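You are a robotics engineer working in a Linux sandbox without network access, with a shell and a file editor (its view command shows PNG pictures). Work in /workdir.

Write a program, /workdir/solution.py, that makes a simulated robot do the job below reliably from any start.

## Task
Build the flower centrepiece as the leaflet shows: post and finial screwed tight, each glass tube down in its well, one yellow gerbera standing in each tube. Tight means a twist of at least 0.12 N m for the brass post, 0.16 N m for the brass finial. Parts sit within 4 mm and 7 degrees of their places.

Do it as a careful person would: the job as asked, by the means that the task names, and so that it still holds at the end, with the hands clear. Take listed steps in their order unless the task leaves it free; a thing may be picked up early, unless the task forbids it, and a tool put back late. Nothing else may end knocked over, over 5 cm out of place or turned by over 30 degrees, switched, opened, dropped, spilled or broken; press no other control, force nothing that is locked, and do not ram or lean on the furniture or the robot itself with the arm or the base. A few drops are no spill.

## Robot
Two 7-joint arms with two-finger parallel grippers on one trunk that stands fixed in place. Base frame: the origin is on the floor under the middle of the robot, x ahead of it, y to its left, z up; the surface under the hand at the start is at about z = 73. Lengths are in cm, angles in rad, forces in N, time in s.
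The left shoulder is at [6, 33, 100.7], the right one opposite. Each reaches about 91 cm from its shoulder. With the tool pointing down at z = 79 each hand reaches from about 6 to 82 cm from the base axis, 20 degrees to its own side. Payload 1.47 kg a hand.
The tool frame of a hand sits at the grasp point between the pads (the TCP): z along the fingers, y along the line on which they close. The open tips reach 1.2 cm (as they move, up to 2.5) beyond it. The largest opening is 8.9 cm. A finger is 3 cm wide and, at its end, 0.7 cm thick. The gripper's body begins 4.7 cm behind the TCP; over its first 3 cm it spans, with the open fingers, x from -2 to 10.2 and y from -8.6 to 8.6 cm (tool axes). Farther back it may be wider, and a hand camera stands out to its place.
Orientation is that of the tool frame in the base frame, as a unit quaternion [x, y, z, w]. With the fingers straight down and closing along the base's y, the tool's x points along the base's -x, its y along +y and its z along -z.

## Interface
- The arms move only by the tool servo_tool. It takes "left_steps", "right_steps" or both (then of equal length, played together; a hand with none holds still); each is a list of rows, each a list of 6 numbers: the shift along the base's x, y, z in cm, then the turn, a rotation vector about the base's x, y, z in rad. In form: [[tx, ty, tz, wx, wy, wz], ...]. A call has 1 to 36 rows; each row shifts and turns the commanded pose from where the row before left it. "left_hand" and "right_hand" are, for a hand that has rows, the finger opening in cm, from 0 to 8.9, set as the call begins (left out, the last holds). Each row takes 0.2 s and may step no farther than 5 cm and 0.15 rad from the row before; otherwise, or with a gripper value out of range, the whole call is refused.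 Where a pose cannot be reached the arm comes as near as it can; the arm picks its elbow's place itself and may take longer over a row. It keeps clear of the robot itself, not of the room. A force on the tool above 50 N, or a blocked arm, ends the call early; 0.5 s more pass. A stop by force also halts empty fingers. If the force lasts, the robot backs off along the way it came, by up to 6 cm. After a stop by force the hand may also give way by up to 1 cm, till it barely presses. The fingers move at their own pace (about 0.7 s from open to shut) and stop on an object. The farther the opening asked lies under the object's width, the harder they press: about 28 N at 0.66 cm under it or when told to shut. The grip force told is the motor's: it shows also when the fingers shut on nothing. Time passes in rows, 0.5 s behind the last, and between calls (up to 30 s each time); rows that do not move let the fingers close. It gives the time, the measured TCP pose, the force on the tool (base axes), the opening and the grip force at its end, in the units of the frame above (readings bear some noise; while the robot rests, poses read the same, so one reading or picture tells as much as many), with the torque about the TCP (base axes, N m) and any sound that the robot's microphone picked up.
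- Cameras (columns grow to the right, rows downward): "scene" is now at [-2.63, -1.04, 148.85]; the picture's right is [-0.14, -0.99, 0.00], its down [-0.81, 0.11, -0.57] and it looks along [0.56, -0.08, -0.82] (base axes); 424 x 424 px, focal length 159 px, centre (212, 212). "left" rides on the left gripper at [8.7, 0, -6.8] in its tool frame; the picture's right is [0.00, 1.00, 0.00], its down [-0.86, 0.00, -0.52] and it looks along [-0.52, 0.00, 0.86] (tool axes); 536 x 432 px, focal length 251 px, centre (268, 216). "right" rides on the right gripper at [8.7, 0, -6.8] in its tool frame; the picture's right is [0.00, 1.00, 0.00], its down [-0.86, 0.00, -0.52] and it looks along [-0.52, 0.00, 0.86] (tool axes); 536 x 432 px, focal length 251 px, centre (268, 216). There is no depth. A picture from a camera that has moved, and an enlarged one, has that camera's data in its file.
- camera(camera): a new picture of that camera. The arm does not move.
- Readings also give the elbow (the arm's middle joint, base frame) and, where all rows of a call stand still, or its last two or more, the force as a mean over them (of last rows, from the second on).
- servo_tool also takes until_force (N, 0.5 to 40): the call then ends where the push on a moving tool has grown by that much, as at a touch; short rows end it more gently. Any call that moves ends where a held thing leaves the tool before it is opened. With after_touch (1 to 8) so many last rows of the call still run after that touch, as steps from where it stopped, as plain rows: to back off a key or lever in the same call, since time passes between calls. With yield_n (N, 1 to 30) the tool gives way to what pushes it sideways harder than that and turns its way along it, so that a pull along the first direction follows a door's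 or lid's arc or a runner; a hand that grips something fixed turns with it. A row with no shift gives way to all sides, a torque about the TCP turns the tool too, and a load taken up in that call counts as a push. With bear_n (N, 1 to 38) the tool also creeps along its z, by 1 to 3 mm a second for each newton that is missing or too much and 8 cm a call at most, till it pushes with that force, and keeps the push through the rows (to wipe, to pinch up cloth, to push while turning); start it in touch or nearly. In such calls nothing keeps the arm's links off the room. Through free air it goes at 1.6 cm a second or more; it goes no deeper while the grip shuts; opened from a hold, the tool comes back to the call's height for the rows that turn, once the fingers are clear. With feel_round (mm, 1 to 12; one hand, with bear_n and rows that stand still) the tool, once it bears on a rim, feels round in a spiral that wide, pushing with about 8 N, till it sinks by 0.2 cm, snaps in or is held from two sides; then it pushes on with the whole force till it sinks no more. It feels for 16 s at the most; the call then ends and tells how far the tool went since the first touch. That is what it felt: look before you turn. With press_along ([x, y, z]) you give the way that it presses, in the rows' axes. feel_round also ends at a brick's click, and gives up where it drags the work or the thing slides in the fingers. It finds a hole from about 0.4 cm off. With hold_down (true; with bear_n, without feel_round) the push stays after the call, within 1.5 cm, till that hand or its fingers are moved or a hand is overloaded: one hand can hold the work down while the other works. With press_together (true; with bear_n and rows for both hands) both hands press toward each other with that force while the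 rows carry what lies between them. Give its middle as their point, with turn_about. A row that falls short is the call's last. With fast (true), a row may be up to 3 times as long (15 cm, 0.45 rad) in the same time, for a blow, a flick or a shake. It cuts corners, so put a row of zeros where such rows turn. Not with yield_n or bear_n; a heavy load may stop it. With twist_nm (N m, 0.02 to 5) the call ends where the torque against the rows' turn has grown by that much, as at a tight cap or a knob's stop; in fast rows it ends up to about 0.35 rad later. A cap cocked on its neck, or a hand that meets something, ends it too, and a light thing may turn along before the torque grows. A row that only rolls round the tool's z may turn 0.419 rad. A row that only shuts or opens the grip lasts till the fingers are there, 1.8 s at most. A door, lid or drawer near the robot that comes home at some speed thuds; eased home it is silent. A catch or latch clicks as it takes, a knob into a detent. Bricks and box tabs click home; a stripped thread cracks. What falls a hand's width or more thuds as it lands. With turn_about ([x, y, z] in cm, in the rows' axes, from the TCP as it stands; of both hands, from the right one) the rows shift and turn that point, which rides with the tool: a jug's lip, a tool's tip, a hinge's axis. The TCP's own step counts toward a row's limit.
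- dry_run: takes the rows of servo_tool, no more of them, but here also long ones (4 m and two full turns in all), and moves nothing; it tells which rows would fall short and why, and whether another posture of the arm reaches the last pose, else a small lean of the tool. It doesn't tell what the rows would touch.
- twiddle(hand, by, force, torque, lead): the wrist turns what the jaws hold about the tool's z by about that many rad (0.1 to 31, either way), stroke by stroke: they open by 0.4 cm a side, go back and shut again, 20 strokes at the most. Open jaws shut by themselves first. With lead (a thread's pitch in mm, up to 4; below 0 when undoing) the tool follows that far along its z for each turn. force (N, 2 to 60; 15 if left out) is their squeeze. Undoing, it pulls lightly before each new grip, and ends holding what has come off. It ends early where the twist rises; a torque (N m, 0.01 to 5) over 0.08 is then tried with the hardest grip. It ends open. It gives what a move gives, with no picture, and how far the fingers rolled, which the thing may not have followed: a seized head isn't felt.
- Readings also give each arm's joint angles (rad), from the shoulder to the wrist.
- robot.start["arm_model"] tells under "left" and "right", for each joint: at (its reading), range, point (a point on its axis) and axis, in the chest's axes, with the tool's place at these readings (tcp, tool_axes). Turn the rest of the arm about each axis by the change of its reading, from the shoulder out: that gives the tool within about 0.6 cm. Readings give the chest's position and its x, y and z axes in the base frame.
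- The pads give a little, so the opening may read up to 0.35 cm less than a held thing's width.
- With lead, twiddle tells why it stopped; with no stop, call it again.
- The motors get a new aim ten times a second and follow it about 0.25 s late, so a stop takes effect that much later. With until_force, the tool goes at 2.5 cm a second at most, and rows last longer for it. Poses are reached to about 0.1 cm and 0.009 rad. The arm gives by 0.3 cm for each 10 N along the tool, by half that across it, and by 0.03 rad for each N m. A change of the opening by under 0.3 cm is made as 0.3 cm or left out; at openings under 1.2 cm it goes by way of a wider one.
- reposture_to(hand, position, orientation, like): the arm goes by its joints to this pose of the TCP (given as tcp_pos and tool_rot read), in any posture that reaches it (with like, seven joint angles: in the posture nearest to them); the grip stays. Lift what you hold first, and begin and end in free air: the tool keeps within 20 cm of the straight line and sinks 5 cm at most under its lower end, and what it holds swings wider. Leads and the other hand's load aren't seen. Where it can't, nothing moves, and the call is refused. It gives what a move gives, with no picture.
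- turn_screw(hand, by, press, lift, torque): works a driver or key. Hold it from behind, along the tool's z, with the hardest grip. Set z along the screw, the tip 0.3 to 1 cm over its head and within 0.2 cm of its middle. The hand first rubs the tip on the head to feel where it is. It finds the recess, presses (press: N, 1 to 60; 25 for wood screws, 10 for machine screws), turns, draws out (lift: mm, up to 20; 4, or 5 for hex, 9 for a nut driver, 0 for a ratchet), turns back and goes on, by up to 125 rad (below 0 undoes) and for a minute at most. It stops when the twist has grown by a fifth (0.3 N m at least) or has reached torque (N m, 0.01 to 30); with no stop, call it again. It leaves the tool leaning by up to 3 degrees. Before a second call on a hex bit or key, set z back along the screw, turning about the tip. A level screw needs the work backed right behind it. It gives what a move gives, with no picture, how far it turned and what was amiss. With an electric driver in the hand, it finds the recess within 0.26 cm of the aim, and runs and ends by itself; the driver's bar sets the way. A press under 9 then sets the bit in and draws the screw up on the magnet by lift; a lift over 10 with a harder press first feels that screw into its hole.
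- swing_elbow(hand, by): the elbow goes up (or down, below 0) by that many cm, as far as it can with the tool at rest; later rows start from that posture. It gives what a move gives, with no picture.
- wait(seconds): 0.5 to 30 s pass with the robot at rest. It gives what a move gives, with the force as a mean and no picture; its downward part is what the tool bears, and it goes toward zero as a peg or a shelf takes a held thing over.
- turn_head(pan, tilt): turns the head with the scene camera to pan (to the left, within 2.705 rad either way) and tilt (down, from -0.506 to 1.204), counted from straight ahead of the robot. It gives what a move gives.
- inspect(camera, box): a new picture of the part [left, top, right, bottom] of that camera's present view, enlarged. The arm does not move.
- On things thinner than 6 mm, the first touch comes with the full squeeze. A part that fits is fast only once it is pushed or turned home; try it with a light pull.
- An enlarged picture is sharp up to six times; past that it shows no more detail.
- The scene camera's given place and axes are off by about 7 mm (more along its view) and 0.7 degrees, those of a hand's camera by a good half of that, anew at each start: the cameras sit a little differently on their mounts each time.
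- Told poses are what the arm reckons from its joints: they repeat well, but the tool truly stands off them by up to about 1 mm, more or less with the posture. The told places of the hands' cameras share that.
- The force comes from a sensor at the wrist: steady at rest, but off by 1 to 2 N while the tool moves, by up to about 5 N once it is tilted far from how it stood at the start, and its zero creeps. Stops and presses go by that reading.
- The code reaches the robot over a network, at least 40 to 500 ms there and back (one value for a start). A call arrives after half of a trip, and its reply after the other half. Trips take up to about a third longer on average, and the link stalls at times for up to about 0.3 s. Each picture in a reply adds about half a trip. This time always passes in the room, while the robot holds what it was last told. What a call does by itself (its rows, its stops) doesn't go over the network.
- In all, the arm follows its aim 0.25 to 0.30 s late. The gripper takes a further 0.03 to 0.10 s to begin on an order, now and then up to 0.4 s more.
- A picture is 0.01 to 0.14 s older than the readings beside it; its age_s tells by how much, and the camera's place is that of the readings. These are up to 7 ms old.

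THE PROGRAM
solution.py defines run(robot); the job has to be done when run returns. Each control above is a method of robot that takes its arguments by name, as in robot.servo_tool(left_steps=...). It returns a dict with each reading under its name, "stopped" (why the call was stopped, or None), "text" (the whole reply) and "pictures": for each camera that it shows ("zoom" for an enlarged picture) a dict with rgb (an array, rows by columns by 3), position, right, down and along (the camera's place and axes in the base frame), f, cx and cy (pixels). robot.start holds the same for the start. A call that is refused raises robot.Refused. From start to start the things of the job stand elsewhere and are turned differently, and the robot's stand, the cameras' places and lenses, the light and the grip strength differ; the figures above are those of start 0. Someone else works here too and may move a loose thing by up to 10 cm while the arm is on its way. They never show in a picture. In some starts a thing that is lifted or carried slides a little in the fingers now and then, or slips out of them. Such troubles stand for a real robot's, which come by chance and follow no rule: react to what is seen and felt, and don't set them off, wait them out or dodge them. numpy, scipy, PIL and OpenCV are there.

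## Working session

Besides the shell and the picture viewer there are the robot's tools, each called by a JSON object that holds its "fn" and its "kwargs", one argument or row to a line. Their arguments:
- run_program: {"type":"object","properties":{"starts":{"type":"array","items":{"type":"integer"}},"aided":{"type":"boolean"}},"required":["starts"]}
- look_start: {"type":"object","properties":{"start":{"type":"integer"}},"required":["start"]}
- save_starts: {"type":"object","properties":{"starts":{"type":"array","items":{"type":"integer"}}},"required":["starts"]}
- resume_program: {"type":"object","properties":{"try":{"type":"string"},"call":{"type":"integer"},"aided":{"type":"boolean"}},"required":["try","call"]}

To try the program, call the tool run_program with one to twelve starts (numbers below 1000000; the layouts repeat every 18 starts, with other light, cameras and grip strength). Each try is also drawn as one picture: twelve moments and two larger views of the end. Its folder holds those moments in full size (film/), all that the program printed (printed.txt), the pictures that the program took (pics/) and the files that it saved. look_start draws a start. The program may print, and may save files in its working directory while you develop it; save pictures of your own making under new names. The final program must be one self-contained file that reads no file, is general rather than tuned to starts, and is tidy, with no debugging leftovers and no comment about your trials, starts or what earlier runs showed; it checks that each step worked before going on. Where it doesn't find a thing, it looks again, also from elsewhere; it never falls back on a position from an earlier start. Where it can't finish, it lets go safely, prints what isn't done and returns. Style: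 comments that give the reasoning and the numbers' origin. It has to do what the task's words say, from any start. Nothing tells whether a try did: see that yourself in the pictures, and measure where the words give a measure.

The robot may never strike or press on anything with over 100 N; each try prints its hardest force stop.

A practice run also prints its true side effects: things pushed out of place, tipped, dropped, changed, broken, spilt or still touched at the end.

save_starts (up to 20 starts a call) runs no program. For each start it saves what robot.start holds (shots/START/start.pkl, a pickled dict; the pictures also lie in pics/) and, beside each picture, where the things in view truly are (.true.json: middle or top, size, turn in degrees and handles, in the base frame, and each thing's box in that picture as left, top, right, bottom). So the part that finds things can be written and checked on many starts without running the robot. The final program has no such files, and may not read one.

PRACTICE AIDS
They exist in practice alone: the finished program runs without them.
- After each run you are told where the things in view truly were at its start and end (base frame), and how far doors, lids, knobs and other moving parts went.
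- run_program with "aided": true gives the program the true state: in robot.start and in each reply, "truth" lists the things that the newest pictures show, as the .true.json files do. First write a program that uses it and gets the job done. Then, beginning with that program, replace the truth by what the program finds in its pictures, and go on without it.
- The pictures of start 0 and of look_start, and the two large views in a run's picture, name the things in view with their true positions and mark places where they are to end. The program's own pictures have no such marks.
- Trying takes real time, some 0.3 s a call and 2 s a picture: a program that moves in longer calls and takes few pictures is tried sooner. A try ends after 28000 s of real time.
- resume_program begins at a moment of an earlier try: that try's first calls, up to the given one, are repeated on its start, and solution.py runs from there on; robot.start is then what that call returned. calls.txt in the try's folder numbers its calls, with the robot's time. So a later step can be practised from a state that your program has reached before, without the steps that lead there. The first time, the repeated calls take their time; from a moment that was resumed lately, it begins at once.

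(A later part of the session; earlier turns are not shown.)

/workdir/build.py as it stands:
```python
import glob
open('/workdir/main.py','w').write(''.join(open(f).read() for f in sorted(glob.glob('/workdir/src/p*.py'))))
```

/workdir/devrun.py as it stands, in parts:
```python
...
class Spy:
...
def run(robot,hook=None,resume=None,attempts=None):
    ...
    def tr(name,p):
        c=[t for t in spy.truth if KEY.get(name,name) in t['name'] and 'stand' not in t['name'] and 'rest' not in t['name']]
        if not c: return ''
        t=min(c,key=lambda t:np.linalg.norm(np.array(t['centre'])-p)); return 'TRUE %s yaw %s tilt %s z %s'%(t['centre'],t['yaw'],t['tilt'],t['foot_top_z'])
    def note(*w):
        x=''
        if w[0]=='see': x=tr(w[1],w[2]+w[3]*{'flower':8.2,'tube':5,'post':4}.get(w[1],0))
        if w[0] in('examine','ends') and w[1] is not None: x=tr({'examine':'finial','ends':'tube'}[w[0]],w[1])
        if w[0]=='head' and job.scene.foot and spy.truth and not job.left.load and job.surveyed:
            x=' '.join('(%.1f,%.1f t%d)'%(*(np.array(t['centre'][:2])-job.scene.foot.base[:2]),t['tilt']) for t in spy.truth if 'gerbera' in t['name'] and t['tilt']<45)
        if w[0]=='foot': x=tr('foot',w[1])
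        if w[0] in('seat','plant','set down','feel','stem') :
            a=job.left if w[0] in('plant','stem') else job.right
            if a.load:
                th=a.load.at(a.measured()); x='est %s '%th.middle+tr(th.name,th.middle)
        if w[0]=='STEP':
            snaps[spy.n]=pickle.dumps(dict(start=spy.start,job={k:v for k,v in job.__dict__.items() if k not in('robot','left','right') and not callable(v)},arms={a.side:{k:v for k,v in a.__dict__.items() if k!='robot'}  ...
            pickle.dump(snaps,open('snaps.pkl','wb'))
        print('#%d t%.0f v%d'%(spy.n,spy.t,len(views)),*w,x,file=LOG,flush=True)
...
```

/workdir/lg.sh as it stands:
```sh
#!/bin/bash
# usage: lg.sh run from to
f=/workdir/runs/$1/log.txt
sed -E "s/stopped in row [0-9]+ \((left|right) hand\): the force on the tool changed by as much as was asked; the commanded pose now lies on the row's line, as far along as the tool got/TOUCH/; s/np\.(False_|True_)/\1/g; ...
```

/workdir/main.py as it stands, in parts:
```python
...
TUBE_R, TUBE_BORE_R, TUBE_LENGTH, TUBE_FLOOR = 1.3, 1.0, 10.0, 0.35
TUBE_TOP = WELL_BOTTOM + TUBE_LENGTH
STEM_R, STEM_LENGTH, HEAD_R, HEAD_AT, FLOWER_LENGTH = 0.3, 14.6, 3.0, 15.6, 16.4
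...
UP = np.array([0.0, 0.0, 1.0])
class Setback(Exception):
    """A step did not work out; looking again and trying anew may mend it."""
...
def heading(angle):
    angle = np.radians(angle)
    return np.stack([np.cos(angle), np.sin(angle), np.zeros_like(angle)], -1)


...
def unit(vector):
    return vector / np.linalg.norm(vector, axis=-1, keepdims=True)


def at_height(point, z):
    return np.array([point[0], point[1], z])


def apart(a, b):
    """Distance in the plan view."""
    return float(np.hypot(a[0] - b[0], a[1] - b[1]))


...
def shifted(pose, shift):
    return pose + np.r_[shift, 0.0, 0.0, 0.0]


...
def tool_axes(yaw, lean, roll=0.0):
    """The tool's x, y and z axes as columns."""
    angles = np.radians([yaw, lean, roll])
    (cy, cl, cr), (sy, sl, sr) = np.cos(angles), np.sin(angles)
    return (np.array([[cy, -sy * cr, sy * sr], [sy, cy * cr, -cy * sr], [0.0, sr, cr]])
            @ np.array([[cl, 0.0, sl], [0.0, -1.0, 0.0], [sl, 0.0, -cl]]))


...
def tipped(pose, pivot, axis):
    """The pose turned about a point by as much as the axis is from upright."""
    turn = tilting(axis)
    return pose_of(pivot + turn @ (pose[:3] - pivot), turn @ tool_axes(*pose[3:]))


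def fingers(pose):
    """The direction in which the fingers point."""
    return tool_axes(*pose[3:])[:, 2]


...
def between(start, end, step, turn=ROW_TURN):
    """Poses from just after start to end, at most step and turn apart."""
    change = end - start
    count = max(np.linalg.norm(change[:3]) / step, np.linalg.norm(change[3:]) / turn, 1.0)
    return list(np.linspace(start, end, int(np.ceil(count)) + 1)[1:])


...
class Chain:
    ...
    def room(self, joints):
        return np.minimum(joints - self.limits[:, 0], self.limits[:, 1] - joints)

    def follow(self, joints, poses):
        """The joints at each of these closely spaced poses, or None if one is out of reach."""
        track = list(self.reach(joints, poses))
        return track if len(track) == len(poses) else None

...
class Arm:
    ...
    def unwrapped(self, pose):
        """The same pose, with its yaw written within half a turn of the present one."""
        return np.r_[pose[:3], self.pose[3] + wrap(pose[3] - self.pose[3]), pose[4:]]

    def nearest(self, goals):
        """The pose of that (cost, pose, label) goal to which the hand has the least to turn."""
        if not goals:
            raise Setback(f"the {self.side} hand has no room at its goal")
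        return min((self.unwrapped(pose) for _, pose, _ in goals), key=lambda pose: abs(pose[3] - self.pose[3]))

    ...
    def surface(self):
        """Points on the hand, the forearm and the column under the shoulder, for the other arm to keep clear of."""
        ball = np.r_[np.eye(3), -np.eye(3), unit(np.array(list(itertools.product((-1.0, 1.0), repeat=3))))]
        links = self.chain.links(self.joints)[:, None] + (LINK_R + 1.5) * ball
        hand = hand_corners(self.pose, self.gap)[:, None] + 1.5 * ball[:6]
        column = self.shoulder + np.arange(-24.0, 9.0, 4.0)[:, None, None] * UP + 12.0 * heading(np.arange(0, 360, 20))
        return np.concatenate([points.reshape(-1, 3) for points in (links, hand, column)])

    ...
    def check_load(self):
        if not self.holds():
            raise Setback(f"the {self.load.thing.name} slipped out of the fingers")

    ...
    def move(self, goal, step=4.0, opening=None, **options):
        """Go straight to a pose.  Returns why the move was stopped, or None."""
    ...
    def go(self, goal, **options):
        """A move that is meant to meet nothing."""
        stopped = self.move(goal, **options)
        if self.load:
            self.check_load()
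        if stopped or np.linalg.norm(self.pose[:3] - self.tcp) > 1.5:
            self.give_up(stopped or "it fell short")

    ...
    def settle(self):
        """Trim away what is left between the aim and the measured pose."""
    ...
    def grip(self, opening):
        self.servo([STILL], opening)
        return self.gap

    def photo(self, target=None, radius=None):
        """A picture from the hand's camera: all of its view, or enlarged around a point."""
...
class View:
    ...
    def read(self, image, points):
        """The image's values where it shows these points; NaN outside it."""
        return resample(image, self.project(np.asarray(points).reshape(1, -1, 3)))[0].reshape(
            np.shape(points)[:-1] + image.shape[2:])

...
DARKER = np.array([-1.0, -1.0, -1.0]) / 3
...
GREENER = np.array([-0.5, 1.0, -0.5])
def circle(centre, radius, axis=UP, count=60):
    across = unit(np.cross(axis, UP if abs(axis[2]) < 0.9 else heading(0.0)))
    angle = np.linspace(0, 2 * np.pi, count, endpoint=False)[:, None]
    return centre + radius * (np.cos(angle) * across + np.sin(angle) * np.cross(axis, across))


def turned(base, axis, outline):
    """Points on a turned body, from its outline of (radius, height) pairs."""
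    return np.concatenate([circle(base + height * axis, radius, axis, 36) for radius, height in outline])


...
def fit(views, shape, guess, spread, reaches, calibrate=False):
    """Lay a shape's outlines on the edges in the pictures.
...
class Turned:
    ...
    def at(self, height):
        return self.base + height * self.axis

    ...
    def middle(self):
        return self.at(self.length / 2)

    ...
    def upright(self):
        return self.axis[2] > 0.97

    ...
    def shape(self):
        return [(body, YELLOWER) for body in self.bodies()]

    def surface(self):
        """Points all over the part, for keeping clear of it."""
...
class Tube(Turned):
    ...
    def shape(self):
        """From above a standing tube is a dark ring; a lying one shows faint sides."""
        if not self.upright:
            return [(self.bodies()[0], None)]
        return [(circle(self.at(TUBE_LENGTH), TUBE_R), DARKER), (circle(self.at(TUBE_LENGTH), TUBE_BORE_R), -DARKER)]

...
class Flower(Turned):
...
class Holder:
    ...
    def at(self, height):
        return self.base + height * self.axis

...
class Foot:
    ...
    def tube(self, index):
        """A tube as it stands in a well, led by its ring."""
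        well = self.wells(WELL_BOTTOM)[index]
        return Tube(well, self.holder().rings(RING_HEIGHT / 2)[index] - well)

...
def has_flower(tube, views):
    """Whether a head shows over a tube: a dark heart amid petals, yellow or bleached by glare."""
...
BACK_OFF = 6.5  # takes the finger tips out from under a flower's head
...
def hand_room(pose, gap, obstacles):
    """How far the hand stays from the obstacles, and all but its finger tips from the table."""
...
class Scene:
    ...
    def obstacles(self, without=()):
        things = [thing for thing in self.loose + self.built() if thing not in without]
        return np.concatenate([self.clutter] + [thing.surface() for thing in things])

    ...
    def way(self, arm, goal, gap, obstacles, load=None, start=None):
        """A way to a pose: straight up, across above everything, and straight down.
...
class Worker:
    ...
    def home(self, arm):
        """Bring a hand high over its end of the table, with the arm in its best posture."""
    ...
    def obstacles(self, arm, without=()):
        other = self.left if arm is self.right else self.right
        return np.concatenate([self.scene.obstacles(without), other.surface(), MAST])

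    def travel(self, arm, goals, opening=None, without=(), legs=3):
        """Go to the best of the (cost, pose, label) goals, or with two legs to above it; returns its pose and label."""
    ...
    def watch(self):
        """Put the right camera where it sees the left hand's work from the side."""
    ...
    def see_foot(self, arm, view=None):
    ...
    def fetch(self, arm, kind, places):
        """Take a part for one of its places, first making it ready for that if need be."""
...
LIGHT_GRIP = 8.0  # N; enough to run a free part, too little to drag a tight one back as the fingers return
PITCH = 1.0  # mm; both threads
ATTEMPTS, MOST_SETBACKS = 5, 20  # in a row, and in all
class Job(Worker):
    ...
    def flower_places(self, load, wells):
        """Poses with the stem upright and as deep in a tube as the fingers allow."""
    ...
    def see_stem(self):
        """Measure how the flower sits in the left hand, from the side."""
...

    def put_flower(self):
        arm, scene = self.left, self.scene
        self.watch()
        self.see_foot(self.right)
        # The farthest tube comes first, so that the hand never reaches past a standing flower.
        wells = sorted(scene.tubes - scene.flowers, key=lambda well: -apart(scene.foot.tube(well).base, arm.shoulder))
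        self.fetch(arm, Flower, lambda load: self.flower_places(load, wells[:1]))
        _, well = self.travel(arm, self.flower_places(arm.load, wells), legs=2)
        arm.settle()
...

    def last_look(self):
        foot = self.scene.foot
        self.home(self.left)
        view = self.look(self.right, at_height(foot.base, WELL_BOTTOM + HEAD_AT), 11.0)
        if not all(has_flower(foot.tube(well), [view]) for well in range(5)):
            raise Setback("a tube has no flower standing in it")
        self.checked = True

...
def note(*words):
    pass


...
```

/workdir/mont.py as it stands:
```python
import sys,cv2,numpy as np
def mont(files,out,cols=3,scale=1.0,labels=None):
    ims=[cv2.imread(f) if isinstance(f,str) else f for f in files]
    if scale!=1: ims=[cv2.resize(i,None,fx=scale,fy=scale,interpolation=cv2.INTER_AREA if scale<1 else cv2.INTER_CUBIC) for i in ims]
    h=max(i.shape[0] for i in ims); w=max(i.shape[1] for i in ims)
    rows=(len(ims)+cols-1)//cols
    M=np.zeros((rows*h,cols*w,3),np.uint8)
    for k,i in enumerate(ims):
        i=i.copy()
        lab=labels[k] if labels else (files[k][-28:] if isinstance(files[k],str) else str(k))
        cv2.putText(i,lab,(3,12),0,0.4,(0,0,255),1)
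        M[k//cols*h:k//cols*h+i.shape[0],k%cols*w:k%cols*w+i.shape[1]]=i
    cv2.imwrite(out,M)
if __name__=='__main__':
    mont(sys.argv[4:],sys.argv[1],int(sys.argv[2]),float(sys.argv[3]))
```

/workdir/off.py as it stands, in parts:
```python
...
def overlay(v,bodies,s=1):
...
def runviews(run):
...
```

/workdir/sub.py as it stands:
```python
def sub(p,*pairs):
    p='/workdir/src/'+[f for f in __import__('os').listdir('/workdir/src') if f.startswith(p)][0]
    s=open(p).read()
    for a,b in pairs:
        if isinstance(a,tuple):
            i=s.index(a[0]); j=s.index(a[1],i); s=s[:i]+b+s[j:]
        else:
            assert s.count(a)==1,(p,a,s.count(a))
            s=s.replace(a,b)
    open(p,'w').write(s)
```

```bash
cd /workdir; cat src/p3_fit.py; sed -n 1,110p src/p2_view.py
```

```text
# What sets a thing off from its surroundings, as weights on red, green and blue.
DARKER = np.array([-1.0, -1.0, -1.0]) / 3
WARMER = np.array([1.0, 0.3, -1.0])
YELLOWER = np.array([0.5, 0.5, -1.0])
GREENER = np.array([-0.5, 1.0, -0.5])


def circle(centre, radius, axis=UP, count=60):
    across = unit(np.cross(axis, UP if abs(axis[2]) < 0.9 else heading(0.0)))
    angle = np.linspace(0, 2 * np.pi, count, endpoint=False)[:, None]
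    return centre + radius * (np.cos(angle) * across + np.sin(angle) * np.cross(axis, across))


def turned(base, axis, outline):
    """Points on a turned body, from its outline of (radius, height) pairs."""
    return np.concatenate([circle(base + height * axis, radius, axis, 36) for radius, height in outline])


class Trace:
    """Where one picture shows the edge of one convex body, near its expected outline."""

    COUNT = 48

    def __init__(self, view, smooth, body, cue, reach):
        corners = view.project(body)
        hull = cv2.convexHull(corners.astype(np.float32), returnPoints=False)[:, 0]
        sides = corners[np.roll(hull, -1)] - corners[hull]
        lengths = np.linalg.norm(sides, axis=1)
        ends = np.cumsum(lengths)
        along = (np.arange(self.COUNT) + 0.5) / self.COUNT * ends[-1]
        side = np.searchsorted(ends, along)
        self.view, self.first, self.second = view, hull[side], np.roll(hull, -1)[side]
        self.blend = (1 - (ends[side] - along) / lengths[side])[:, None]
        self.normal = unit(sides[side])[:, ::-1] * [1, -1]
        self.scale = view.scale(body.mean(0))
        expected = self.outline(body)
        self.normal *= np.sign(((expected - expected.mean(0)) * self.normal).sum())

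        # Read the colours along each normal, in half pixels from inside to outside.
        count = int(2 * max(reach * self.scale, 2.0))
        steps = np.arange(-count - 2, count + 3) / 2
        pixels = expected[:, None] + steps[None, :, None] * self.normal[:, None]
        colours = resample(smooth, pixels)
        self.visible = np.isfinite(colours).all((1, 2))
        colours = np.nan_to_num(colours, nan=1.0)
        drop = (colours[:, :-4] - colours[:, 4:]) / colours.mean(1, keepdims=True)
        strength = np.sqrt((drop ** 2).mean(-1)) if cue is None else drop @ cue
        steps = steps[2:-2]
        best = (strength * (1 - 0.4 * (steps / steps[-1]) ** 2)).argmax(1)
        self.found = self.visible & (best > 0) & (best < len(steps) - 1) & (strength.max(1) > 0.025)
        best = np.clip(best, 1, len(steps) - 2)
        before, peak, after = (strength[np.arange(self.COUNT), best + k] for k in (-1, 0, 1))
        between_steps = np.clip((after - before) / np.maximum(4 * peak - 2 * before - 2 * after, 1e-6), -1, 1)
        self.edge = expected + (steps[best] + between_steps / 2)[:, None] * self.normal

    def outline(self, body, mount=None):
        return self.view.project(body[self.first] * (1 - self.blend) + body[self.second] * self.blend, mount)

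    def misses(self, body, mount=None):
        """How far the body's outline lies outside each edge that was found, in pixels."""
        return ((self.outline(body, mount) - self.edge) * self.normal).sum(1)[self.found]


def fit(views, shape, guess, spread, reaches, calibrate=False):
    """Lay a shape's outlines on the edges in the pictures.

    shape turns the parameters into a list of (convex body, cue).  spread is how
    far each may stray from its guess, and reaches are the shrinking distances
    in which edges are sought.  To calibrate, the last six parameters are the
    camera's mount.  Returns the parameters and, per picture and body, the
    share of the outline that has its edge where it should.
    """
    values = guess = np.array(guess, float)
    spread = np.array(spread, float)
    smooths = [view.smooth() for view in views]

    def trace(reach):
        if calibrate:
            views[0].arm.mount = values[-6:].copy()
        return [[Trace(view, smooth, body, cue, reach) for body, cue in shape(values)]
                for view, smooth in zip(views, smooths)]

    def misses(trial, traces, tolerance):
        bodies, mount = shape(trial), trial[-6:] if calibrate else None
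        parts = [one.misses(body, mount) / max(tolerance * one.scale, 0.6)
                 for row in traces for one, (body, _) in zip(row, bodies)]
        # Stray edges weigh in by their logarithm only; the pull toward the guess stays a square.
        edges = np.concatenate(parts)
        return np.r_[np.sign(edges) * np.sqrt(np.log1p(edges ** 2)), (trial - guess) / spread]

    for reach in reaches:
        values = least_squares(misses, values, x_scale=spread, args=(trace(reach), reach / 5), max_nfev=12).x
    shares = [[(np.abs(one.misses(body)) < max(0.08 * one.scale, 1.0)).sum() / max(one.visible.sum(), one.COUNT / 2)
               for one, (body, _) in zip(row, shape(values))] for row in trace(0.3)]
    return values, np.array(shares)


QUIET = 12.0  # added to all colours, this keeps the grain of dark parts small in their ratios


class View:
    """A picture with the place of the camera that took it."""

    def __init__(self, picture, arm):
        self.arm, self.gap = arm, arm.gap
        self.rgb = picture["rgb"]
        self.told_place = picture["position"] - arm.offset
        self.told_axes = unit(np.array([picture["right"], picture["down"], picture["along"]]))
        self.focal = picture["f"]
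        self.centre = np.array([picture["cx"], picture["cy"]]) - 0.5

    def camera(self, mount=None):
        """The camera's true place and axes (as rows)."""
        mount = self.arm.mount if mount is None else mount
        return (self.told_place + mount[:3] @ self.told_axes,
                Rotation.from_rotvec(mount[3:]).as_matrix() @ self.told_axes)

    def project(self, points, mount=None):
        place, axes = self.camera(mount)
        local = (points - place) @ axes.T
        return local[..., :2] / np.maximum(local[..., 2:], 0.5) * self.focal + self.centre

    def scale(self, point):
        """Pixels per cm at this point."""
        place, axes = self.camera()
        return self.focal / max((point - place) @ axes[2], 0.5)

    def smooth(self, blur=0.8):
        """The picture with the foot's marble as neutral, and NaN on the hand's own fingers."""
        image = cv2.GaussianBlur(self.rgb.astype(np.float32), (0, 0), blur) / self.arm.white
        hidden = np.zeros(image.shape[:2], np.uint8)
        to_base = CAMERA_AXES.T @ self.told_axes
        for box in hand_boxes(self.gap)[:-4]:
            corners = np.array(list(itertools.product(*(box.reshape(3, 2) + [-0.25, 0.25]))))
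            pixels = self.project((corners - CAMERA_AT) @ to_base + self.told_place)
            cv2.fillConvexPoly(hidden, cv2.convexHull(pixels.round().astype(np.int32)), 1)
        image[hidden > 0] = np.nan
        return image + QUIET

    def tones(self):
        """Redness, yellowness and brightness, as logarithms: shade then changes only the last."""
        red, green, blue = np.moveaxis(np.log(self.smooth()), -1, 0)
        return np.dstack([red - green, green - blue, (red + green + blue) / 3])

    def read(self, image, points):
        """The image's values where it shows these points; NaN outside it."""
        return resample(image, self.project(np.asarray(points).reshape(1, -1, 3)))[0].reshape(
            np.shape(points)[:-1] + image.shape[2:])

    def lay(self, image, plan, z):
        """The image as it falls on a plan at height z; NaN outside it."""
        place, axes = self.camera()
        lens = np.array([[self.focal, 0, self.centre[0]], [0, self.focal, self.centre[1]], [0, 0, 1]])
        grid = np.array([[0, plan.cell, 0], [plan.cell, 0, 0], plan.point((0, 0), z) - place]).T
        return cv2.warpPerspective(image, lens @ axes @ grid, plan.x.shape[::-1], borderValue=(np.nan,) * 4,
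                                   flags=cv2.INTER_LINEAR | cv2.WARP_INVERSE_MAP)

    def steepness(self, x, y, z):
        """The cosine of the angle between the vertical and the ray to a point."""
        place = self.camera()[0]
        return (place[2] - z) / np.sqrt((place[0] - x) ** 2 + (place[1] - y) ** 2 + (place[2] - z) ** 2)

    def shows(self, point):
        """Whether a point is in the picture and not behind the fingers."""
        return bool(np.isfinite(self.read(self.smooth(), point)).all())


def resample(image, pixels):
    return cv2.remap(image, pixels.astype(np.float32), None, cv2.INTER_LINEAR, borderValue=(np.nan,) * 4)


# Redness and yellowness with the marble as neutral: brass (0.2, 1.0), petals (0.3, 1.5),
# wood (0.2, 0.3) to (0.35, 0.55), stems (-0.25, 0.4).
def is_gold(tones):
    return (tones[..., 1] - tones[..., 0] > 0.45) & (tones[..., 0] > -0.03)


def is_green(tones):
    return (tones[..., 0] < -0.12) & (tones[..., 1] > 0.14)


class Plan:
    """A grid over a level rectangle, on which pictures are laid to compare them."""

    def __init__(self, low, high, cell):
        self.cell = cell
        self.x, self.y = np.meshgrid(np.arange(low[0], high[0], cell), np.arange(low[1], high[1], cell), indexing="ij")

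    def index(self, points):
        """The cells under these points, as an index into a map."""
        cells = np.round((np.asarray(points)[..., :2] - [self.x[0, 0], self.y[0, 0]]) / self.cell).astype(int)
        return tuple(np.moveaxis(np.clip(cells, 0, np.array(self.x.shape) - 1), -1, 0))

    def offsets(self, radius):
        """The x and y of a square kernel's cells."""
        span = np.arange(-int(radius / self.cell) - 1, int(radius / self.cell) + 2) * self.cell
        return np.meshgrid(span, span, indexing="ij")

    def moved(self, field, shift):
        """A map that holds at each cell the field's value at that cell plus the shift."""
        matrix = np.float32([[1, 0, -shift[1] / self.cell], [0, 1, -shift[0] / self.cell]])
        return cv2.warpAffine(field, matrix, field.shape[::-1])

    def peaks(self, score, least, spacing):
        """The cells of the score's peaks, best first."""
        score, cells = np.nan_to_num(score), []
```

```bash
cd /workdir; cat > e2.py <<'EOF'
from sub import sub
sub('p8',(('    def put_flower(self):','    def last_look'),'''    def see_lean(self, well):
        """A planted flower as the two hands' cameras show it from two sides; None if they don't bear it out."""
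        placed = self.scene.foot.flower(well)
        views = [arm.photo(placed.middle, 9.0) for arm in (self.left, self.right)]

        def leaning(change):
            """The stem rests on the rim, 0.7 cm off the tube's middle, so a shift of its end alone tilts it."""
            base = placed.base + [*change[:2], 0.0]
            return Flower(base, placed.base + 0.7 * unit(np.r_[change[2:], 0.0]) + (TUBE_LENGTH - TUBE_FLOOR) * UP - base)

        def free(change):
            return Flower(placed.base + [*change[:2], 0.0], UP + [*change[2:], 0.0])

        fits = [fit(views, lambda trial: free(trial).shape()[:1], guess, [0.7, 0.7, 0.15, 0.15], (1.0, 0.5, 0.25, 0.15))
                for guess in [np.r_[0.0, 0.0, placed.axis[:2]]] + [np.r_[-0.5 * way[:2], 0.12 * way[:2]] for way in heading(np.arange(0, 360, 90))]]
        change, shares = max(fits, key=lambda fitted: fitted[1].sum())
        flower = free(change)
        note("lean", round(np.degrees(np.arccos(flower.axis[2])), 1), change.round(2), flower.middle.round(2), shares.round(2).T,
             [round(one[1].sum(), 2) for one in fits])
        return flower if shares.min() > 0.3 else None

    def plant(self, well, pose):
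        """Lower the stem to its tube's floor, lay it onto the rim and draw the hand back."""
        arm = self.left
        arm.settle()
        arm.move(pose, step=0.5, until_force=4.0)
        note("plant", (arm.tcp - pose[:3]).round(2), pose.round(1), arm.force)
        arm.check_load()
        if arm.tcp[2] - pose[2] > 2.5:
            raise Setback("the stem does not go into its tube")
        leant, aside = self.letting_down(arm.pose, well)
        arm.move(arm.unwrapped(leant), step=0.2, until_force=3.0)
        opening, arm.load = arm.load.grip.opening, None
        arm.grip(1.25)  # the least opening that the fingers go to directly
        arm.move(shifted(arm.pose, (aside - leant)[:3]), step=0.1)
        arm.grip(opening)
        self.scene.flowers.add(well)
        arm.go(shifted(arm.pose, -BACK_OFF * fingers(arm.pose)), step=1.0)

    def take_again(self, flower, load, pose):
        """Take a planted stem as it was held at this pose, and lift it upright.  Returns False if there is no room."""
        arm, opening = self.left, 3.6
        # The fingers sweep the stem upright between them, so the hand follows only its lean toward or away from it.
        floor, across = at_height(load.at(pose).base, flower.base[2]), tool_axes(*pose[3:])[:, 1]
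        flat = np.eye(3) - np.outer(across, across)
        goal = arm.unwrapped(shifted(tipped(pose, floor, unit(flat @ flower.axis)), flat @ (flower.base - floor)))
        back = shifted(goal, -BACK_OFF * fingers(goal))
        path = between(arm.pose, back, 1.0) + between(back, goal, 1.0)
        others = self.scene.obstacles()
        others = np.r_[others[KDTree(flower.surface()).query(others)[0] > 1.5], flower.surface()]
        note("again", [round(hand_room(one, opening, others), 2) for one in path])
        if not arm.chain.follow(arm.joints, path) or any(hand_room(one, opening, others) < 0.05 for one in path):
            return False
        arm.go(back, opening=opening)
        arm.go(goal, step=1.0, until_force=4.0)
        arm.grip(0.0)
        arm.load = load
        arm.go(shifted(pose, 0.4 * UP), step=0.3, until_force=8.0)
        return True

    def put_flower(self):
        arm, scene = self.left, self.scene
        self.watch()
        self.see_foot(self.right)
        # The farthest tube comes first, so that the hand never reaches past a standing flower.
        wells = sorted(scene.tubes - scene.flowers, key=lambda well: -apart(scene.foot.tube(well).base, arm.shoulder))
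        self.fetch(arm, Flower, lambda load: self.flower_places(load, wells[:1]))
        _, well = self.travel(arm, self.flower_places(arm.load, wells), legs=2)
        arm.settle()
        self.see_stem()
        load, pose = arm.load, arm.nearest(self.flower_places(arm.load, [well]))
        arm.go(shifted(pose, (arm.pose[2] - pose[2]) * UP))
        arm.go(shifted(pose, (TUBE_TOP + 1.5 - load.at(pose).base[2]) * UP), step=2.0)
        self.plant(well, pose)
        for _ in range(3):  # now and then the stem's end skids all the same
            flower = self.see_lean(well)
            if not flower or flower.axis[2] > np.cos(np.radians(MOST_LEAN)) or not self.take_again(flower, load, pose):
                break
            self.plant(well, pose)
        self.home(arm)
        if not has_flower(scene.foot.tube(well), [self.right.photo(scene.foot.flower(well).at(HEAD_AT), 6.0)]):
            raise Setback("the flower is not seen standing in its tube")

'''),
("PITCH = 1.0","MOST_LEAN = 6.2  # of a flower: the task's 7 degrees, less what its measure may be off\nPITCH = 1.0"))
EOF
python3 e2.py; python3 build.py; python3 - <<'EOF'
import re
s=open('/workdir/devrun.py').read()
s=s.replace("        if w[0]=='foot':","        if w[0]=='lean': x=tr('flower',w[3])\n        if w[0]=='foot':")
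open('/workdir/devrun.py','w').write(s)
EOF
cat > leanx.py <<'EOF'
import main, numpy as np
from main import *
def hook(job,spy,note):
    ld=job.letting_down; pl=job.plant; state={'bad':False,'seen':set()}; rng=np.random.default_rng(1)
    def letting_down(pose,well):
        if not state['bad']: return ld(pose,well)
        d=heading(state['way']); floor=job.scene.foot.tube(well).at(TUBE_FLOOR)
        p=shifted(tipped(pose,floor,unit(UP+np.radians(5.0)*d)),-0.45*d)
        return p,p
    def plant(well,pose):
        state['bad']=well not in state['seen']; state['seen'].add(well); state['way']=rng.uniform(0,360)
        try: pl(well,pose)
        finally: state['bad']=False
    job.letting_down=letting_down; job.plant=plant
EOF
grep -h "STEP flower 1" runs/048_start*/log.txt; cat > solution.py <<'EOF'
import sys; sys.path.insert(0,'/workdir')
import devrun, leanx, re
R='048_start58'
def run(robot): devrun.run(robot, hook=leanx.hook, resume=(R,int(re.search(r'#(\d+) t\d+ v\d+ STEP flower 1',open('/workdir/runs/%s/log.txt'%R).read()).group(1))))
EOF
```

```text
#605 t1354 v80 STEP flower 1 
#619 t1152 v96 STEP flower 1 
#495 t1083 v74 STEP flower 1 
#549 t1174 v74 STEP flower 1 
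#508 t1076 v71 STEP flower 1 
```

{"fn": "resume_program", "kwargs": {
  "try": "048_start58",
  "call": 495,
  "aided": true
}}

```text
start 58: the program ran to its end; ended at 1497 s after 243 calls; force stops 0; side effects: none; picture: runs/050_start58/film.png
truly, at the start (base frame, cm): marble foot middle [48.4, -12.7, 74.5], turned -7.0 degrees; five-ring tube holder middle [53.0, -47.0, 73.8], turned 177.0 degrees; glass flower tube middle [34.5, -41.2, 78.0], turned 87.0 degrees; glass flower tube middle [35.3, -5.3, 78.0], turned -81.0 degrees; glass flower tube middle [33.9, -19.8, 78.0], turned -137.0 degrees; glass flower tube middle [69.9, -46.3, 78.0], turned 21.0 degrees; glass flower tube middle [61.3, -8.3, 78.0], turned 72.0 degrees; yellow silk gerbera middle [34.4, 10.0, 75.9], turned -70.0 degrees; yellow silk gerbera middle [39.4, 16.4, 75.9], turned 110.0 degrees; yellow silk gerbera middle [45.3, 10.9, 75.9], turned -70.0 degrees; yellow silk gerbera middle [50.4, 17.2, 75.9], turned 110.0 degrees; yellow silk gerbera middle [56.3, 11.7, 75.9], turned -70.0 degrees; brass post middle [42.0, -43.6, 74.1], turned 98.0 degrees; brass finial middle [35.9, -34.7, 74.4], turned 145.0 degrees; wooden flower rest middle [45.1, 13.8, 74.6], turned -86.0 degrees; wooden tube stand middle [49.0, -27.8, 73.8], turned -90.0 degrees
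truly, at the end (base frame, cm): marble foot middle [48.4, -12.7, 74.5], turned -7.0 degrees; five-ring tube holder middle [47.8, -12.9, 81.1], turned -151.0 degrees; glass flower tube middle [49.5, -18.6, 79.0], turned 86.0 degrees; glass flower tube middle [44.0, -8.6, 79.0], turned -81.0 degrees; glass flower tube middle [43.1, -15.6, 79.0], turned -137.0 degrees; glass flower tube middle [54.4, -13.4, 79.0], turned 7.0 degrees; glass flower tube middle [50.9, -7.2, 79.0], turned -4.0 degrees; yellow silk gerbera middle [43.6, -15.7, 82.5], turned -39.0 degrees; yellow silk gerbera middle [44.0, -9.1, 82.5], turned -50.0 degrees; yellow silk gerbera middle [49.4, -19.1, 82.6], turned -14.0 degrees; yellow silk gerbera middle [51.0, -6.7, 82.6], turned -30.0 degrees; yellow silk gerbera middle [54.5, -12.9, 82.5], turned -70.0 degrees; brass post middle [48.4, -12.7, 78.9], turned 12.0 degrees; brass finial middle [48.4, -12.7, 83.3], turned 47.0 degrees; crank knob middle [37.5, 37.0, 74.7], turned -90.0 degrees; spinner crank middle [37.5, 46.9, 74.4], turned -90.0 degrees
The centrepiece is built.
calls 736 pictures 40 time 1496 cpu 16
```

```bash
cd /workdir; W=250 ./lg.sh 050_start58 | grep -E "lean|again|plant|PRINT|END|Error|grip flower|head"
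```

```text
#501 v2 grip flower [12.1 1.6 0. -9.63 0. 2.6 0. ] 
#520 v4 plant [-0. 0.01 0.24] [ 48. -18.1 86.6 -15. 80.8 0. ] [0.1 0.1 2.6] est [ 49.43 -18.47 82.79] TRUE [49.5, -18.5, 82.6] yaw -14.0 tilt 0 z [74.4, 90.8]
#529 v6 lean 7.0 [ 0.53 0.12 -0.12 -0.01] [ 48.97 -18.46 82.49] [[0.65 0.62]] [(0.73), (0.75), (0.65), (1.27), (0.83)] TRUE [49.0, -18.6, 82.5] yaw -15.0 tilt 8 z [73.9, 91.1]
#529 v6 again [(0.93), (0.9), (0.9), (0.84), (0.69), (0.59), (0.2), (0.16)] 
#535 v6 plant [ 0.03 -0.04 0.1 ] [ 48. -18.1 86.6 -15. 80.8 0. ] [-0.5 0.9 3.6] est [ 49.45 -18.56 82.65] TRUE [49.5, -18.5, 82.6] yaw -15.0 tilt 1 z [74.3, 90.8]
#544 v8 lean 4.6 [ 0.35 -0.23 -0.07 -0.04] [ 49.19 -19.04 82.52] [[0.73 0.54]] [(1.15), (0.67), (0.46), (1.27), (1.08)] TRUE [49.2, -19.1, 82.6] yaw -14.0 tilt 5 z [74.1, 91.0]
#549 v9 head [1.] (0.9,-6.5 t5)
#555 v11 grip flower [ 11.9 1.6 0. -18.38 0. 2.6 0. ] 
#577 v13 plant [ 0.02 -0.09 0.14] [ 53.7 -11.9 86.7 -70. 71.8 0. ] [0.3 0. 2.6] est [ 54.24 -13.43 82.69] TRUE [54.2, -13.5, 82.6] yaw -70.0 tilt 0 z [74.4, 90.7]
#586 v15 lean 5.9 [ 0.27 -0.24 0.02 0.1 ] [ 54.62 -12.76 82.51] [[0.58 0.44]] [(1.02), (1.02), (1.02), (0.54), (0.71)] TRUE [54.5, -12.9, 82.6] yaw -70.0 tilt 6 z [74.0, 91.1]
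#591 v16 head [0.97] (0.9,-6.5 t5) (6.2,-0.3 t6)
#597 v18 grip flower [ 11.9 1.6 0. -18.35 0. 2.6 0. ] 
#621 v20 plant [ 0.01 -0.02 0.06] [ 41.9 -14.6 86.7 -40. 72. 0. ] [ 0. -0.1 0.3] est [ 43.01 -15.59 82.67] TRUE [43.1, -15.6, 82.6] yaw -39.0 tilt 0 z [74.4, 90.8]
#630 v22 lean 5.8 [-0.24 0.14 0.1 -0.02] [ 43.57 -15.59 82.51] [[0.58 0.6 ]] [(0.65), (1.19), (0.77), (0.71), (0.79)] TRUE [43.6, -15.7, 82.5] yaw -39.0 tilt 7 z [74.0, 91.1]
#635 v23 head [1.] (-4.6,-3.1 t7) (1.2,-6.6 t4) (6.3,-0.3 t6)
#641 v25 grip flower [ 11.9 1.6 0. -17.93 0. 2.6 0. ] 
#658 v27 plant [ 0.03 -0.03 0.17] [ 49.6 -6.5 86.7 -30. 72.1 0. ] [-1.1 -0.2 1.3] est [50.79 -7.24 82.71] TRUE [50.8, -7.3, 82.6] yaw -30.0 tilt 0 z [74.4, 90.8]
#667 v29 lean 6.5 [ 0.25 -0.22 -0.07 0.09] [50.49 -6.66 82.5 ] [[0.52 0.6 ]] [(0.9), (0.48), (1.12), (1.12), (0.69)] TRUE [50.5, -6.8, 82.5] yaw -30.0 tilt 8 z [73.9, 91.1]
#667 v29 again [(1.47), (1.5), (1.3), (1.13), (1.13), (1.13), (0.96), (0.96), (0.73)] 
#674 v29 plant [ 0.04 -0.02 0.09] [ 49.6 -6.5 86.7 -30. 72.1 0. ] [ 0.1 -0.1 0.3] est [50.82 -7.21 82.64] TRUE [50.9, -7.2, 82.7] yaw -30.0 tilt 1 z [74.5, 90.9]
#683 v31 lean 3.1 [0.24 0.27 0. 0.05] [51.04 -6.49 82.54] [[0.46 0.54]] [(1.0), (0.96), (0.98), (0.62), (0.67)] TRUE [51.0, -6.7, 82.6] yaw -30.0 tilt 4 z [74.2, 91.0]
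#688 v32 head [0.99] (-4.6,-3.1 t7) (1.2,-6.5 t4) (2.8,5.9 t4) (6.3,-0.3 t6)
#694 v34 grip flower [ 11.9 1.6 0. -17.13 0. 2.6 0. ] 
#714 v36 plant [-0.06 -0.05 0.17] [ 43. -7.5 86.7 -50. 73.3 0. ] [ 0.2 -0.2 3.1] est [43.82 -8.61 82.73] TRUE [43.9, -8.6, 82.6] yaw -50.0 tilt 1 z [74.4, 90.8]
#723 v38 lean 7.2 [-0.34 0.44 0.06 -0.11] [44. -9.02 82.48] [[0.56 0.62]] [(0.56), (0.71), (0.29), (0.65), (1.19)] TRUE [44.0, -9.1, 82.5] yaw -50.0 tilt 8 z [73.9, 91.1]
#723 v38 again [(0.01), (0.01), (0.01), (0.01), (0.01), (0.0), (0.0), (0.0)] 
#728 v39 head [1.] (-4.6,-3.1 t7) (-4.2,3.5 t8) (1.2,-6.5 t4) (2.8,5.9 t4) (6.3,-0.3 t6)
#731 v40 head [1.] (-4.6,-3.1 t7) (-4.2,3.5 t8) (1.2,-6.5 t4) (2.8,5.9 t4) (6.3,-0.3 t6)
#731 v40 head [1.] (-4.6,-3.1 t7) (-4.2,3.5 t8) (1.2,-6.5 t4) (2.8,5.9 t4) (6.3,-0.3 t6)
#731 v40 head [1.] (-4.6,-3.1 t7) (-4.2,3.5 t8) (1.2,-6.5 t4) (2.8,5.9 t4) (6.3,-0.3 t6)
#731 v40 head [1.] (-4.6,-3.1 t7) (-4.2,3.5 t8) (1.2,-6.5 t4) (2.8,5.9 t4) (6.3,-0.3 t6)
#731 v40 head [1.] (-4.6,-3.1 t7) (-4.2,3.5 t8) (1.2,-6.5 t4) (2.8,5.9 t4) (6.3,-0.3 t6)
#736 v40 PRINT The centrepiece is built. 
END fin r0.0 z83.3 y54 t0; pos r0.0 z78.9 y19 t0; hol r0.6 z81.1 y0 t0; tub r6.0 z79.0 y93 t0; tub r6.0 z79.0 y-74 t0; tub r6.0 z79.0 y-130 t0; tub r6.0 z79.0 y14 t0; tub r6.0 z79.0 y3 t0; foo r0.0 z74.5 y0 t0; ger r5.7 z82.5 y-32 t7; ger r5.7 z82.5 
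```

```bash
cd /workdir; cat > t25.py <<'EOF'
from off import *
get,D=runviews('050_start58'); foot=D['scene'].foot
ims=[]
for v,ch,well_xy in ((22,[-0.24,0.14,0.1,-0.02],(43.1,-15.6)),(29,[0.25,-0.22,-0.07,0.09],(50.9,-7.2))):
    well=min(range(5),key=lambda w:apart(foot.wells(0)[w],well_xy)); pl=foot.flower(well)
    f=Flower(pl.base+[*ch[:2],0],UP+[*ch[2:],0])
    for k in (v-2,v-1):
        im=overlay(get(k),f.shape()[:1],1); print(im.shape); ims.append(im)
cv2.imwrite('view/lean.png',np.vstack([np.hstack(ims[:2]),np.hstack(ims[2:])]))
EOF
python3 t25.py
```

```text
(432, 536, 3)
(432, 536, 3)
(432, 536, 3)
(432, 536, 3)
```

View /workdir/view/lean.png

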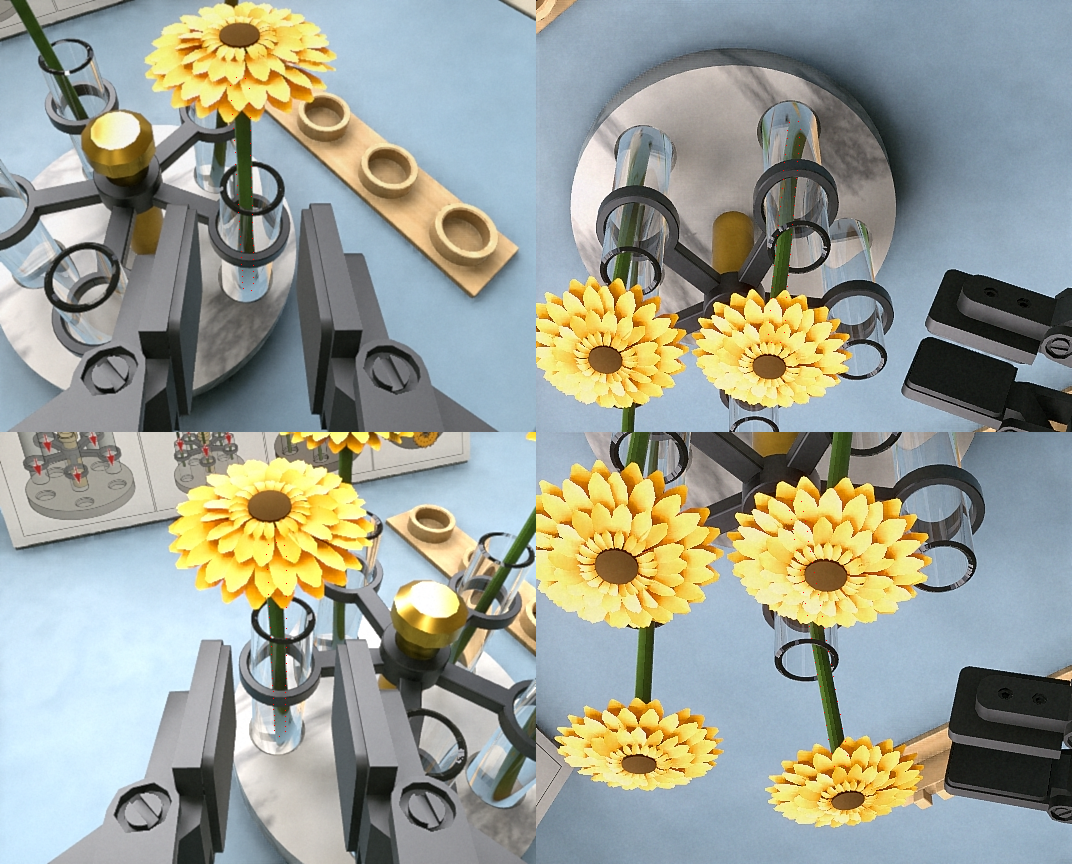

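```bash
cd /workdir; cat > t26.py <<'EOF'
from off import *
import re
def see(foot,well,views,HR=0.62,HZ=16.3,zs=0.01):
    tube=foot.tube(well); floor=tube.at(TUBE_FLOOR)
    def parts(c):
        top=Tube(tube.base+[*c[:2],0],tube.axis)
        base=top.at(TUBE_FLOOR)+[*c[2:4],c[5]]
        return top,Flower(base,top.at(TUBE_LENGTH)+(TUBE_BORE_R-STEM_R)*heading(c[4])-base)
    def shape(c):
        top,f=parts(c)
        return [(circle(f.at(HZ),HR+c[6],f.axis),DARKER),(turned(f.base,f.axis,((STEM_R,9.0),(STEM_R,13.0))),GREENER)]+top.shape()
    fits=[fit(views,shape,[0,0,*(-0.3*heading(w)[:2]),w,0,0],[0.15,0.15,0.7,0.7,60,zs,zs],(0.8,0.4,0.2,0.12)) for w in np.arange(0,360,60.)]
    c,sh=max(fits,key=lambda f:f[1].sum()+2*f[1][:,0].sum())
    return parts(c)[1],c,sh,shape(c)
if __name__=='__main__':
  for run in sys.argv[1:]:
    get,D=runviews(run); foot=D['scene'].foot; ims=[]
    for v,l in re.findall(r' v(\d+) lean (.*)',open(glob.glob('runs/'+run+'/log.txt')[0]).read()):
        v=int(v); T=np.array(eval(re.search(r'TRUE (\[.*?\])',l).group(1))); t=re.search(r'tilt (\d+)',l).group(1)
        well=min(range(5),key=lambda w:apart(foot.wells(0)[w],T)); V=[get(v-2),get(v-1)]
        for zs in (0.3,0.01):
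            f,c,sh,S=see(foot,well,V,zs=zs)
            print('true',t,'est %.1f'%np.degrees(np.arccos(f.axis[2])),(f.middle-T).round(2),c.round(2),sh.round(1).ravel())
        ims.append(np.hstack([overlay(x,S,1) for x in V]))
    cv2.imwrite('view/lean.png',np.vstack(ims[:2]))
EOF
time python3 t26.py 050_start58
```

```text
true 8 est 9.4 [0.11 0.18 0.04] [  0.18  -0.01   0.85   0.35 173.95   0.1    0.02] [0.7 0.8 0.9 0.9 1.  0.6 0.4 0.5]
true 8 est 8.7 [ 0.05  0.15 -0.03] [  0.13  -0.02   0.74   0.26 175.24   0.01   0.02] [0.6 0.9 0.5 0.7 1.  0.6 0.6 0.5]
true 5 est 5.9 [ 0.05  0.14 -0.02] [  0.21  -0.     0.23   0.18 229.79   0.07   0.02] [0.9 0.8 0.9 0.8 1.  0.6 0.4 0.2]
true 5 est 5.2 [ 0.02  0.12 -0.07] [  0.18  -0.01   0.14   0.1  230.69   0.01   0.  ] [0.9 0.8 0.9 0.9 1.  0.6 0.5 0.3]
true 6 est 5.5 [-0.07  0.08 -0.11] [ 0.27 -0.02 -0.43 -0.13 87.6  -0.02  0.08] [0.7 0.1 0.8 0.8 0.9 0.7 0.2 0.4]
true 6 est 6.2 [-0.1   0.07 -0.1 ] [ 0.27 -0.02 -0.59 -0.16 88.71 -0.    0.02] [1.  0.  0.9 0.8 0.6 0.7 0.2 0.4]
true 7 est 6.9 [-0.06  0.13 -0.01] [ 0.01  0.   -0.39  0.36 -8.41  0.    0.03] [0.7 0.9 0.5 0.6 1.  0.6 0.8 0.7]
true 7 est 6.9 [-0.06  0.13 -0.01] [ 0.02  0.   -0.39  0.35 -8.4   0.    0.02] [0.7 0.9 0.5 0.6 1.  0.7 0.8 0.7]
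true 8 est 6.7 [-0.03  0.06 -0.04] [ -0.01   0.04   0.11  -0.44 123.32  -0.03   0.03] [1.  0.5 0.4 0.4 0.6 0.9 0.8 0.9]
true 8 est 6.8 [-0.03  0.06 -0.02] [ -0.01   0.04   0.12  -0.47 123.44  -0.01   0.02] [1.  0.5 0.4 0.4 0.4 0.9 0.8 0.9]
true 4 est 4.2 [-0.08  0.12 -0.09] [-0.01  0.04 -0.19  0.08 73.58 -0.02  0.02] [1.  0.4 0.5 0.3 0.6 0.9 0.9 0.9]
true 4 est 4.2 [-0.08  0.12 -0.08] [-0.01  0.04 -0.16  0.06 73.48 -0.    0.01] [1.  0.4 0.5 0.3 0.5 0.9 0.9 0.9]
true 8 est 8.4 [ 0.02  0.06 -0.02] [  0.06  -0.03  -0.28   0.67 284.12   0.02   0.03] [0.8 0.7 0.5 0.5 1.  0.5 0.7 0.6]
true 8 est 8.3 [ 0.02  0.06 -0.03] [  0.06  -0.03  -0.28   0.66 284.38   0.01   0.02] [0.8 0.7 0.5 0.5 1.  0.6 0.7 0.6]
real	0m28.586s
user	0m28.415s
sys	0m0.311s
```

```bash
cd /workdir; cat > t26.py <<'EOF'
from off import *
import re,copy
def see(foot,well,views,HR=0.65,HZ=16.3,touch=0.7):
    tube=foot.tube(well); floor=tube.at(TUBE_FLOOR); views=[copy.copy(v) for v in views]; reg=[]
    for view in views:
        shift,sh=fit([view],lambda c:Tube(tube.base+[*c,0],tube.axis).shape(),[0,0],[0.2,0.2],(0.4,0.2,0.12))
        reg.append((shift.round(2),sh.mean().round(2)))
        if sh.mean()>0.4: view.told_place=view.told_place-[*shift,0]
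    def parts(c):
        base=floor+[*c[:2],0]
        return Flower(base,tube.at(TUBE_LENGTH)+touch*heading(c[2])-base)
    def shape(c):
        f=parts(c)
        return [(circle(f.at(HZ),HR,f.axis),DARKER),(turned(f.base,f.axis,((STEM_R,9.0),(STEM_R,13.0))),GREENER)]
    fits=[fit(views,shape,[*(-0.3*heading(w)[:2]),w],[0.7,0.7,60],(0.8,0.4,0.2,0.12)) for w in np.arange(0,360,60.)]
    c,sh=max(fits,key=lambda f:f[1].sum()+2*f[1][:,0].sum())
    return parts(c),c,sh,reg
if __name__=='__main__':
  for run in sys.argv[1:]:
    get,D=runviews(run); foot=D['scene'].foot; ims=[]
    for v,l in re.findall(r' v(\d+) lean (.*)',open(glob.glob('runs/'+run+'/log.txt')[0]).read()):
        v=int(v); T=np.array(eval(re.search(r'TRUE (\[.*?\])',l).group(1))); t=re.search(r'tilt (\d+)',l).group(1)
        well=min(range(5),key=lambda w:apart(foot.wells(0)[w],T)); V=[get(v-2),get(v-1)]
        for HZ in (16.2,16.3,16.4):
            f,c,sh,S=see(foot,well,V,HZ=HZ)
            print('true',t,HZ,'est %.1f'%np.degrees(np.arccos(f.axis[2])),(f.middle-T).round(2),c.round(2),sh.round(1).ravel(),*S[0],*S[1])
EOF
time python3 t26.py 050_start58
```

```text
true 8 16.2 est 7.5 [-0.11  0.1  -0.02] [  0.56   0.11 179.48] [1.  0.8 0.9 0.6] [ 0.26 -0.02] 0.88 [ 0.07 -0.04] 0.58
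true 8 16.3 est 8.2 [-0.09  0.1  -0.03] [  0.68   0.11 179.45] [1.  0.8 1.  0.5] [ 0.26 -0.02] 0.88 [ 0.07 -0.04] 0.58
true 8 16.4 est 8.8 [-0.07  0.12 -0.05] [  0.78   0.18 178.65] [1.  0.8 1.  0.5] [ 0.26 -0.02] 0.88 [ 0.07 -0.04] 0.58
true 5 16.2 est 4.3 [-0.13  0.08 -0.07] [  0.06  -0.03 235.5 ] [0.8 0.7 1.  0.6] [ 0.24 -0.01] 0.82 [ 0.08 -0.03] 0.6
true 5 16.3 est 4.9 [-0.12  0.09 -0.08] [  0.17   0.01 235.6 ] [1.  0.8 1.  0.6] [ 0.24 -0.01] 0.82 [ 0.08 -0.03] 0.6
true 5 16.4 est 5.5 [-0.1   0.1  -0.09] [  0.26   0.07 235.46] [0.9 0.8 1.  0.6] [ 0.24 -0.01] 0.82 [ 0.08 -0.03] 0.6
true 6 16.2 est 5.2 [-0.1   0.06 -0.08] [-0.11 -0.16 69.16] [1.  0.6 0.4 0.7] [ 0.27 -0.05] 0.79 [-0.06  0.17] 0.38
true 6 16.3 est 5.6 [-0.1   0.05 -0.09] [-0.1  -0.24 68.88] [1.  0.6 1.  0.7] [ 0.27 -0.05] 0.79 [-0.06  0.17] 0.38
true 6 16.4 est 6.5 [-0.1   0.02 -0.1 ] [-0.01 -0.42 70.05] [1.  0.6 0.4 0.4] [ 0.27 -0.05] 0.79 [-0.06  0.17] 0.38
true 7 16.2 est 7.1 [-0.11  0.02 -0.01] [ -0.5    0.07 -14.91] [0.7 0.9 1.  0.7] [ 0.15 -0.  ] 0.83 [-0. -0.] 0.74
true 7 16.3 est 6.6 [-0.09  0.05 -0.  ] [ -0.4    0.18 -13.74] [1.  0.8 1.  0.7] [ 0.15 -0.  ] 0.83 [-0. -0.] 0.74
true 7 16.4 est 6.4 [-0.07  0.08 -0.  ] [ -0.3    0.33 -13.04] [0.3 0.8 1.  0.7] [ 0.15 -0.  ] 0.83 [-0. -0.] 0.74
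true 8 16.2 est 6.9 [-0.05 -0.   -0.01] [  0.16  -0.47 127.79] [1.  0.5 0.9 0.9] [0.2  0.05] 0.8 [-0.02  0.03] 0.86
true 8 16.3 est 7.3 [-0.01  0.01 -0.02] [  0.31  -0.45 126.25] [1.  0.5 0.9 0.9] [0.2  0.05] 0.8 [-0.02  0.03] 0.86
true 8 16.4 est 8.0 [ 0.01 -0.01 -0.03] [  0.43  -0.52 126.27] [1.  0.5 0.4 0.9] [0.2  0.05] 0.8 [-0.02  0.03] 0.86
true 4 16.2 est 3.6 [-0.04  0.09 -0.07] [-0.02  0.1  73.04] [1.  0.6 0.9 0.9] [0.19 0.04] 0.64 [-0.02  0.03] 0.91
true 4 16.3 est 3.5 [-0.01  0.08 -0.07] [ 0.13  0.08 71.92] [1.  0.6 1.  0.9] [0.19 0.04] 0.64 [-0.02  0.03] 0.91
true 4 16.4 est 4.0 [ 0.03  0.06 -0.07] [ 0.3  -0.02 70.72] [1.  0.6 0.3 0.9] [0.19 0.04] 0.64 [-0.02  0.03] 0.91
true 8 16.2 est 7.9 [-0.1   0.06 -0.03] [ -0.46   0.52 281.01] [0.6 0.7 1.  0.6] [ 0.2  -0.08] 0.78 [ 0.04 -0.05] 0.69
true 8 16.3 est 8.2 [-0.09  0.08 -0.03] [ -0.39   0.6  280.95] [1.  0.8 1.  0.6] [ 0.2  -0.08] 0.78 [ 0.04 -0.05] 0.69
true 8 16.4 est 8.7 [-0.09  0.1  -0.04] [ -0.35   0.72 280.53] [0.3 0.9 1.  0.6] [ 0.2  -0.08] 0.78 [ 0.04 -0.05] 0.69
real	0m19.081s
user	0m18.585s
sys	0m0.519s
```

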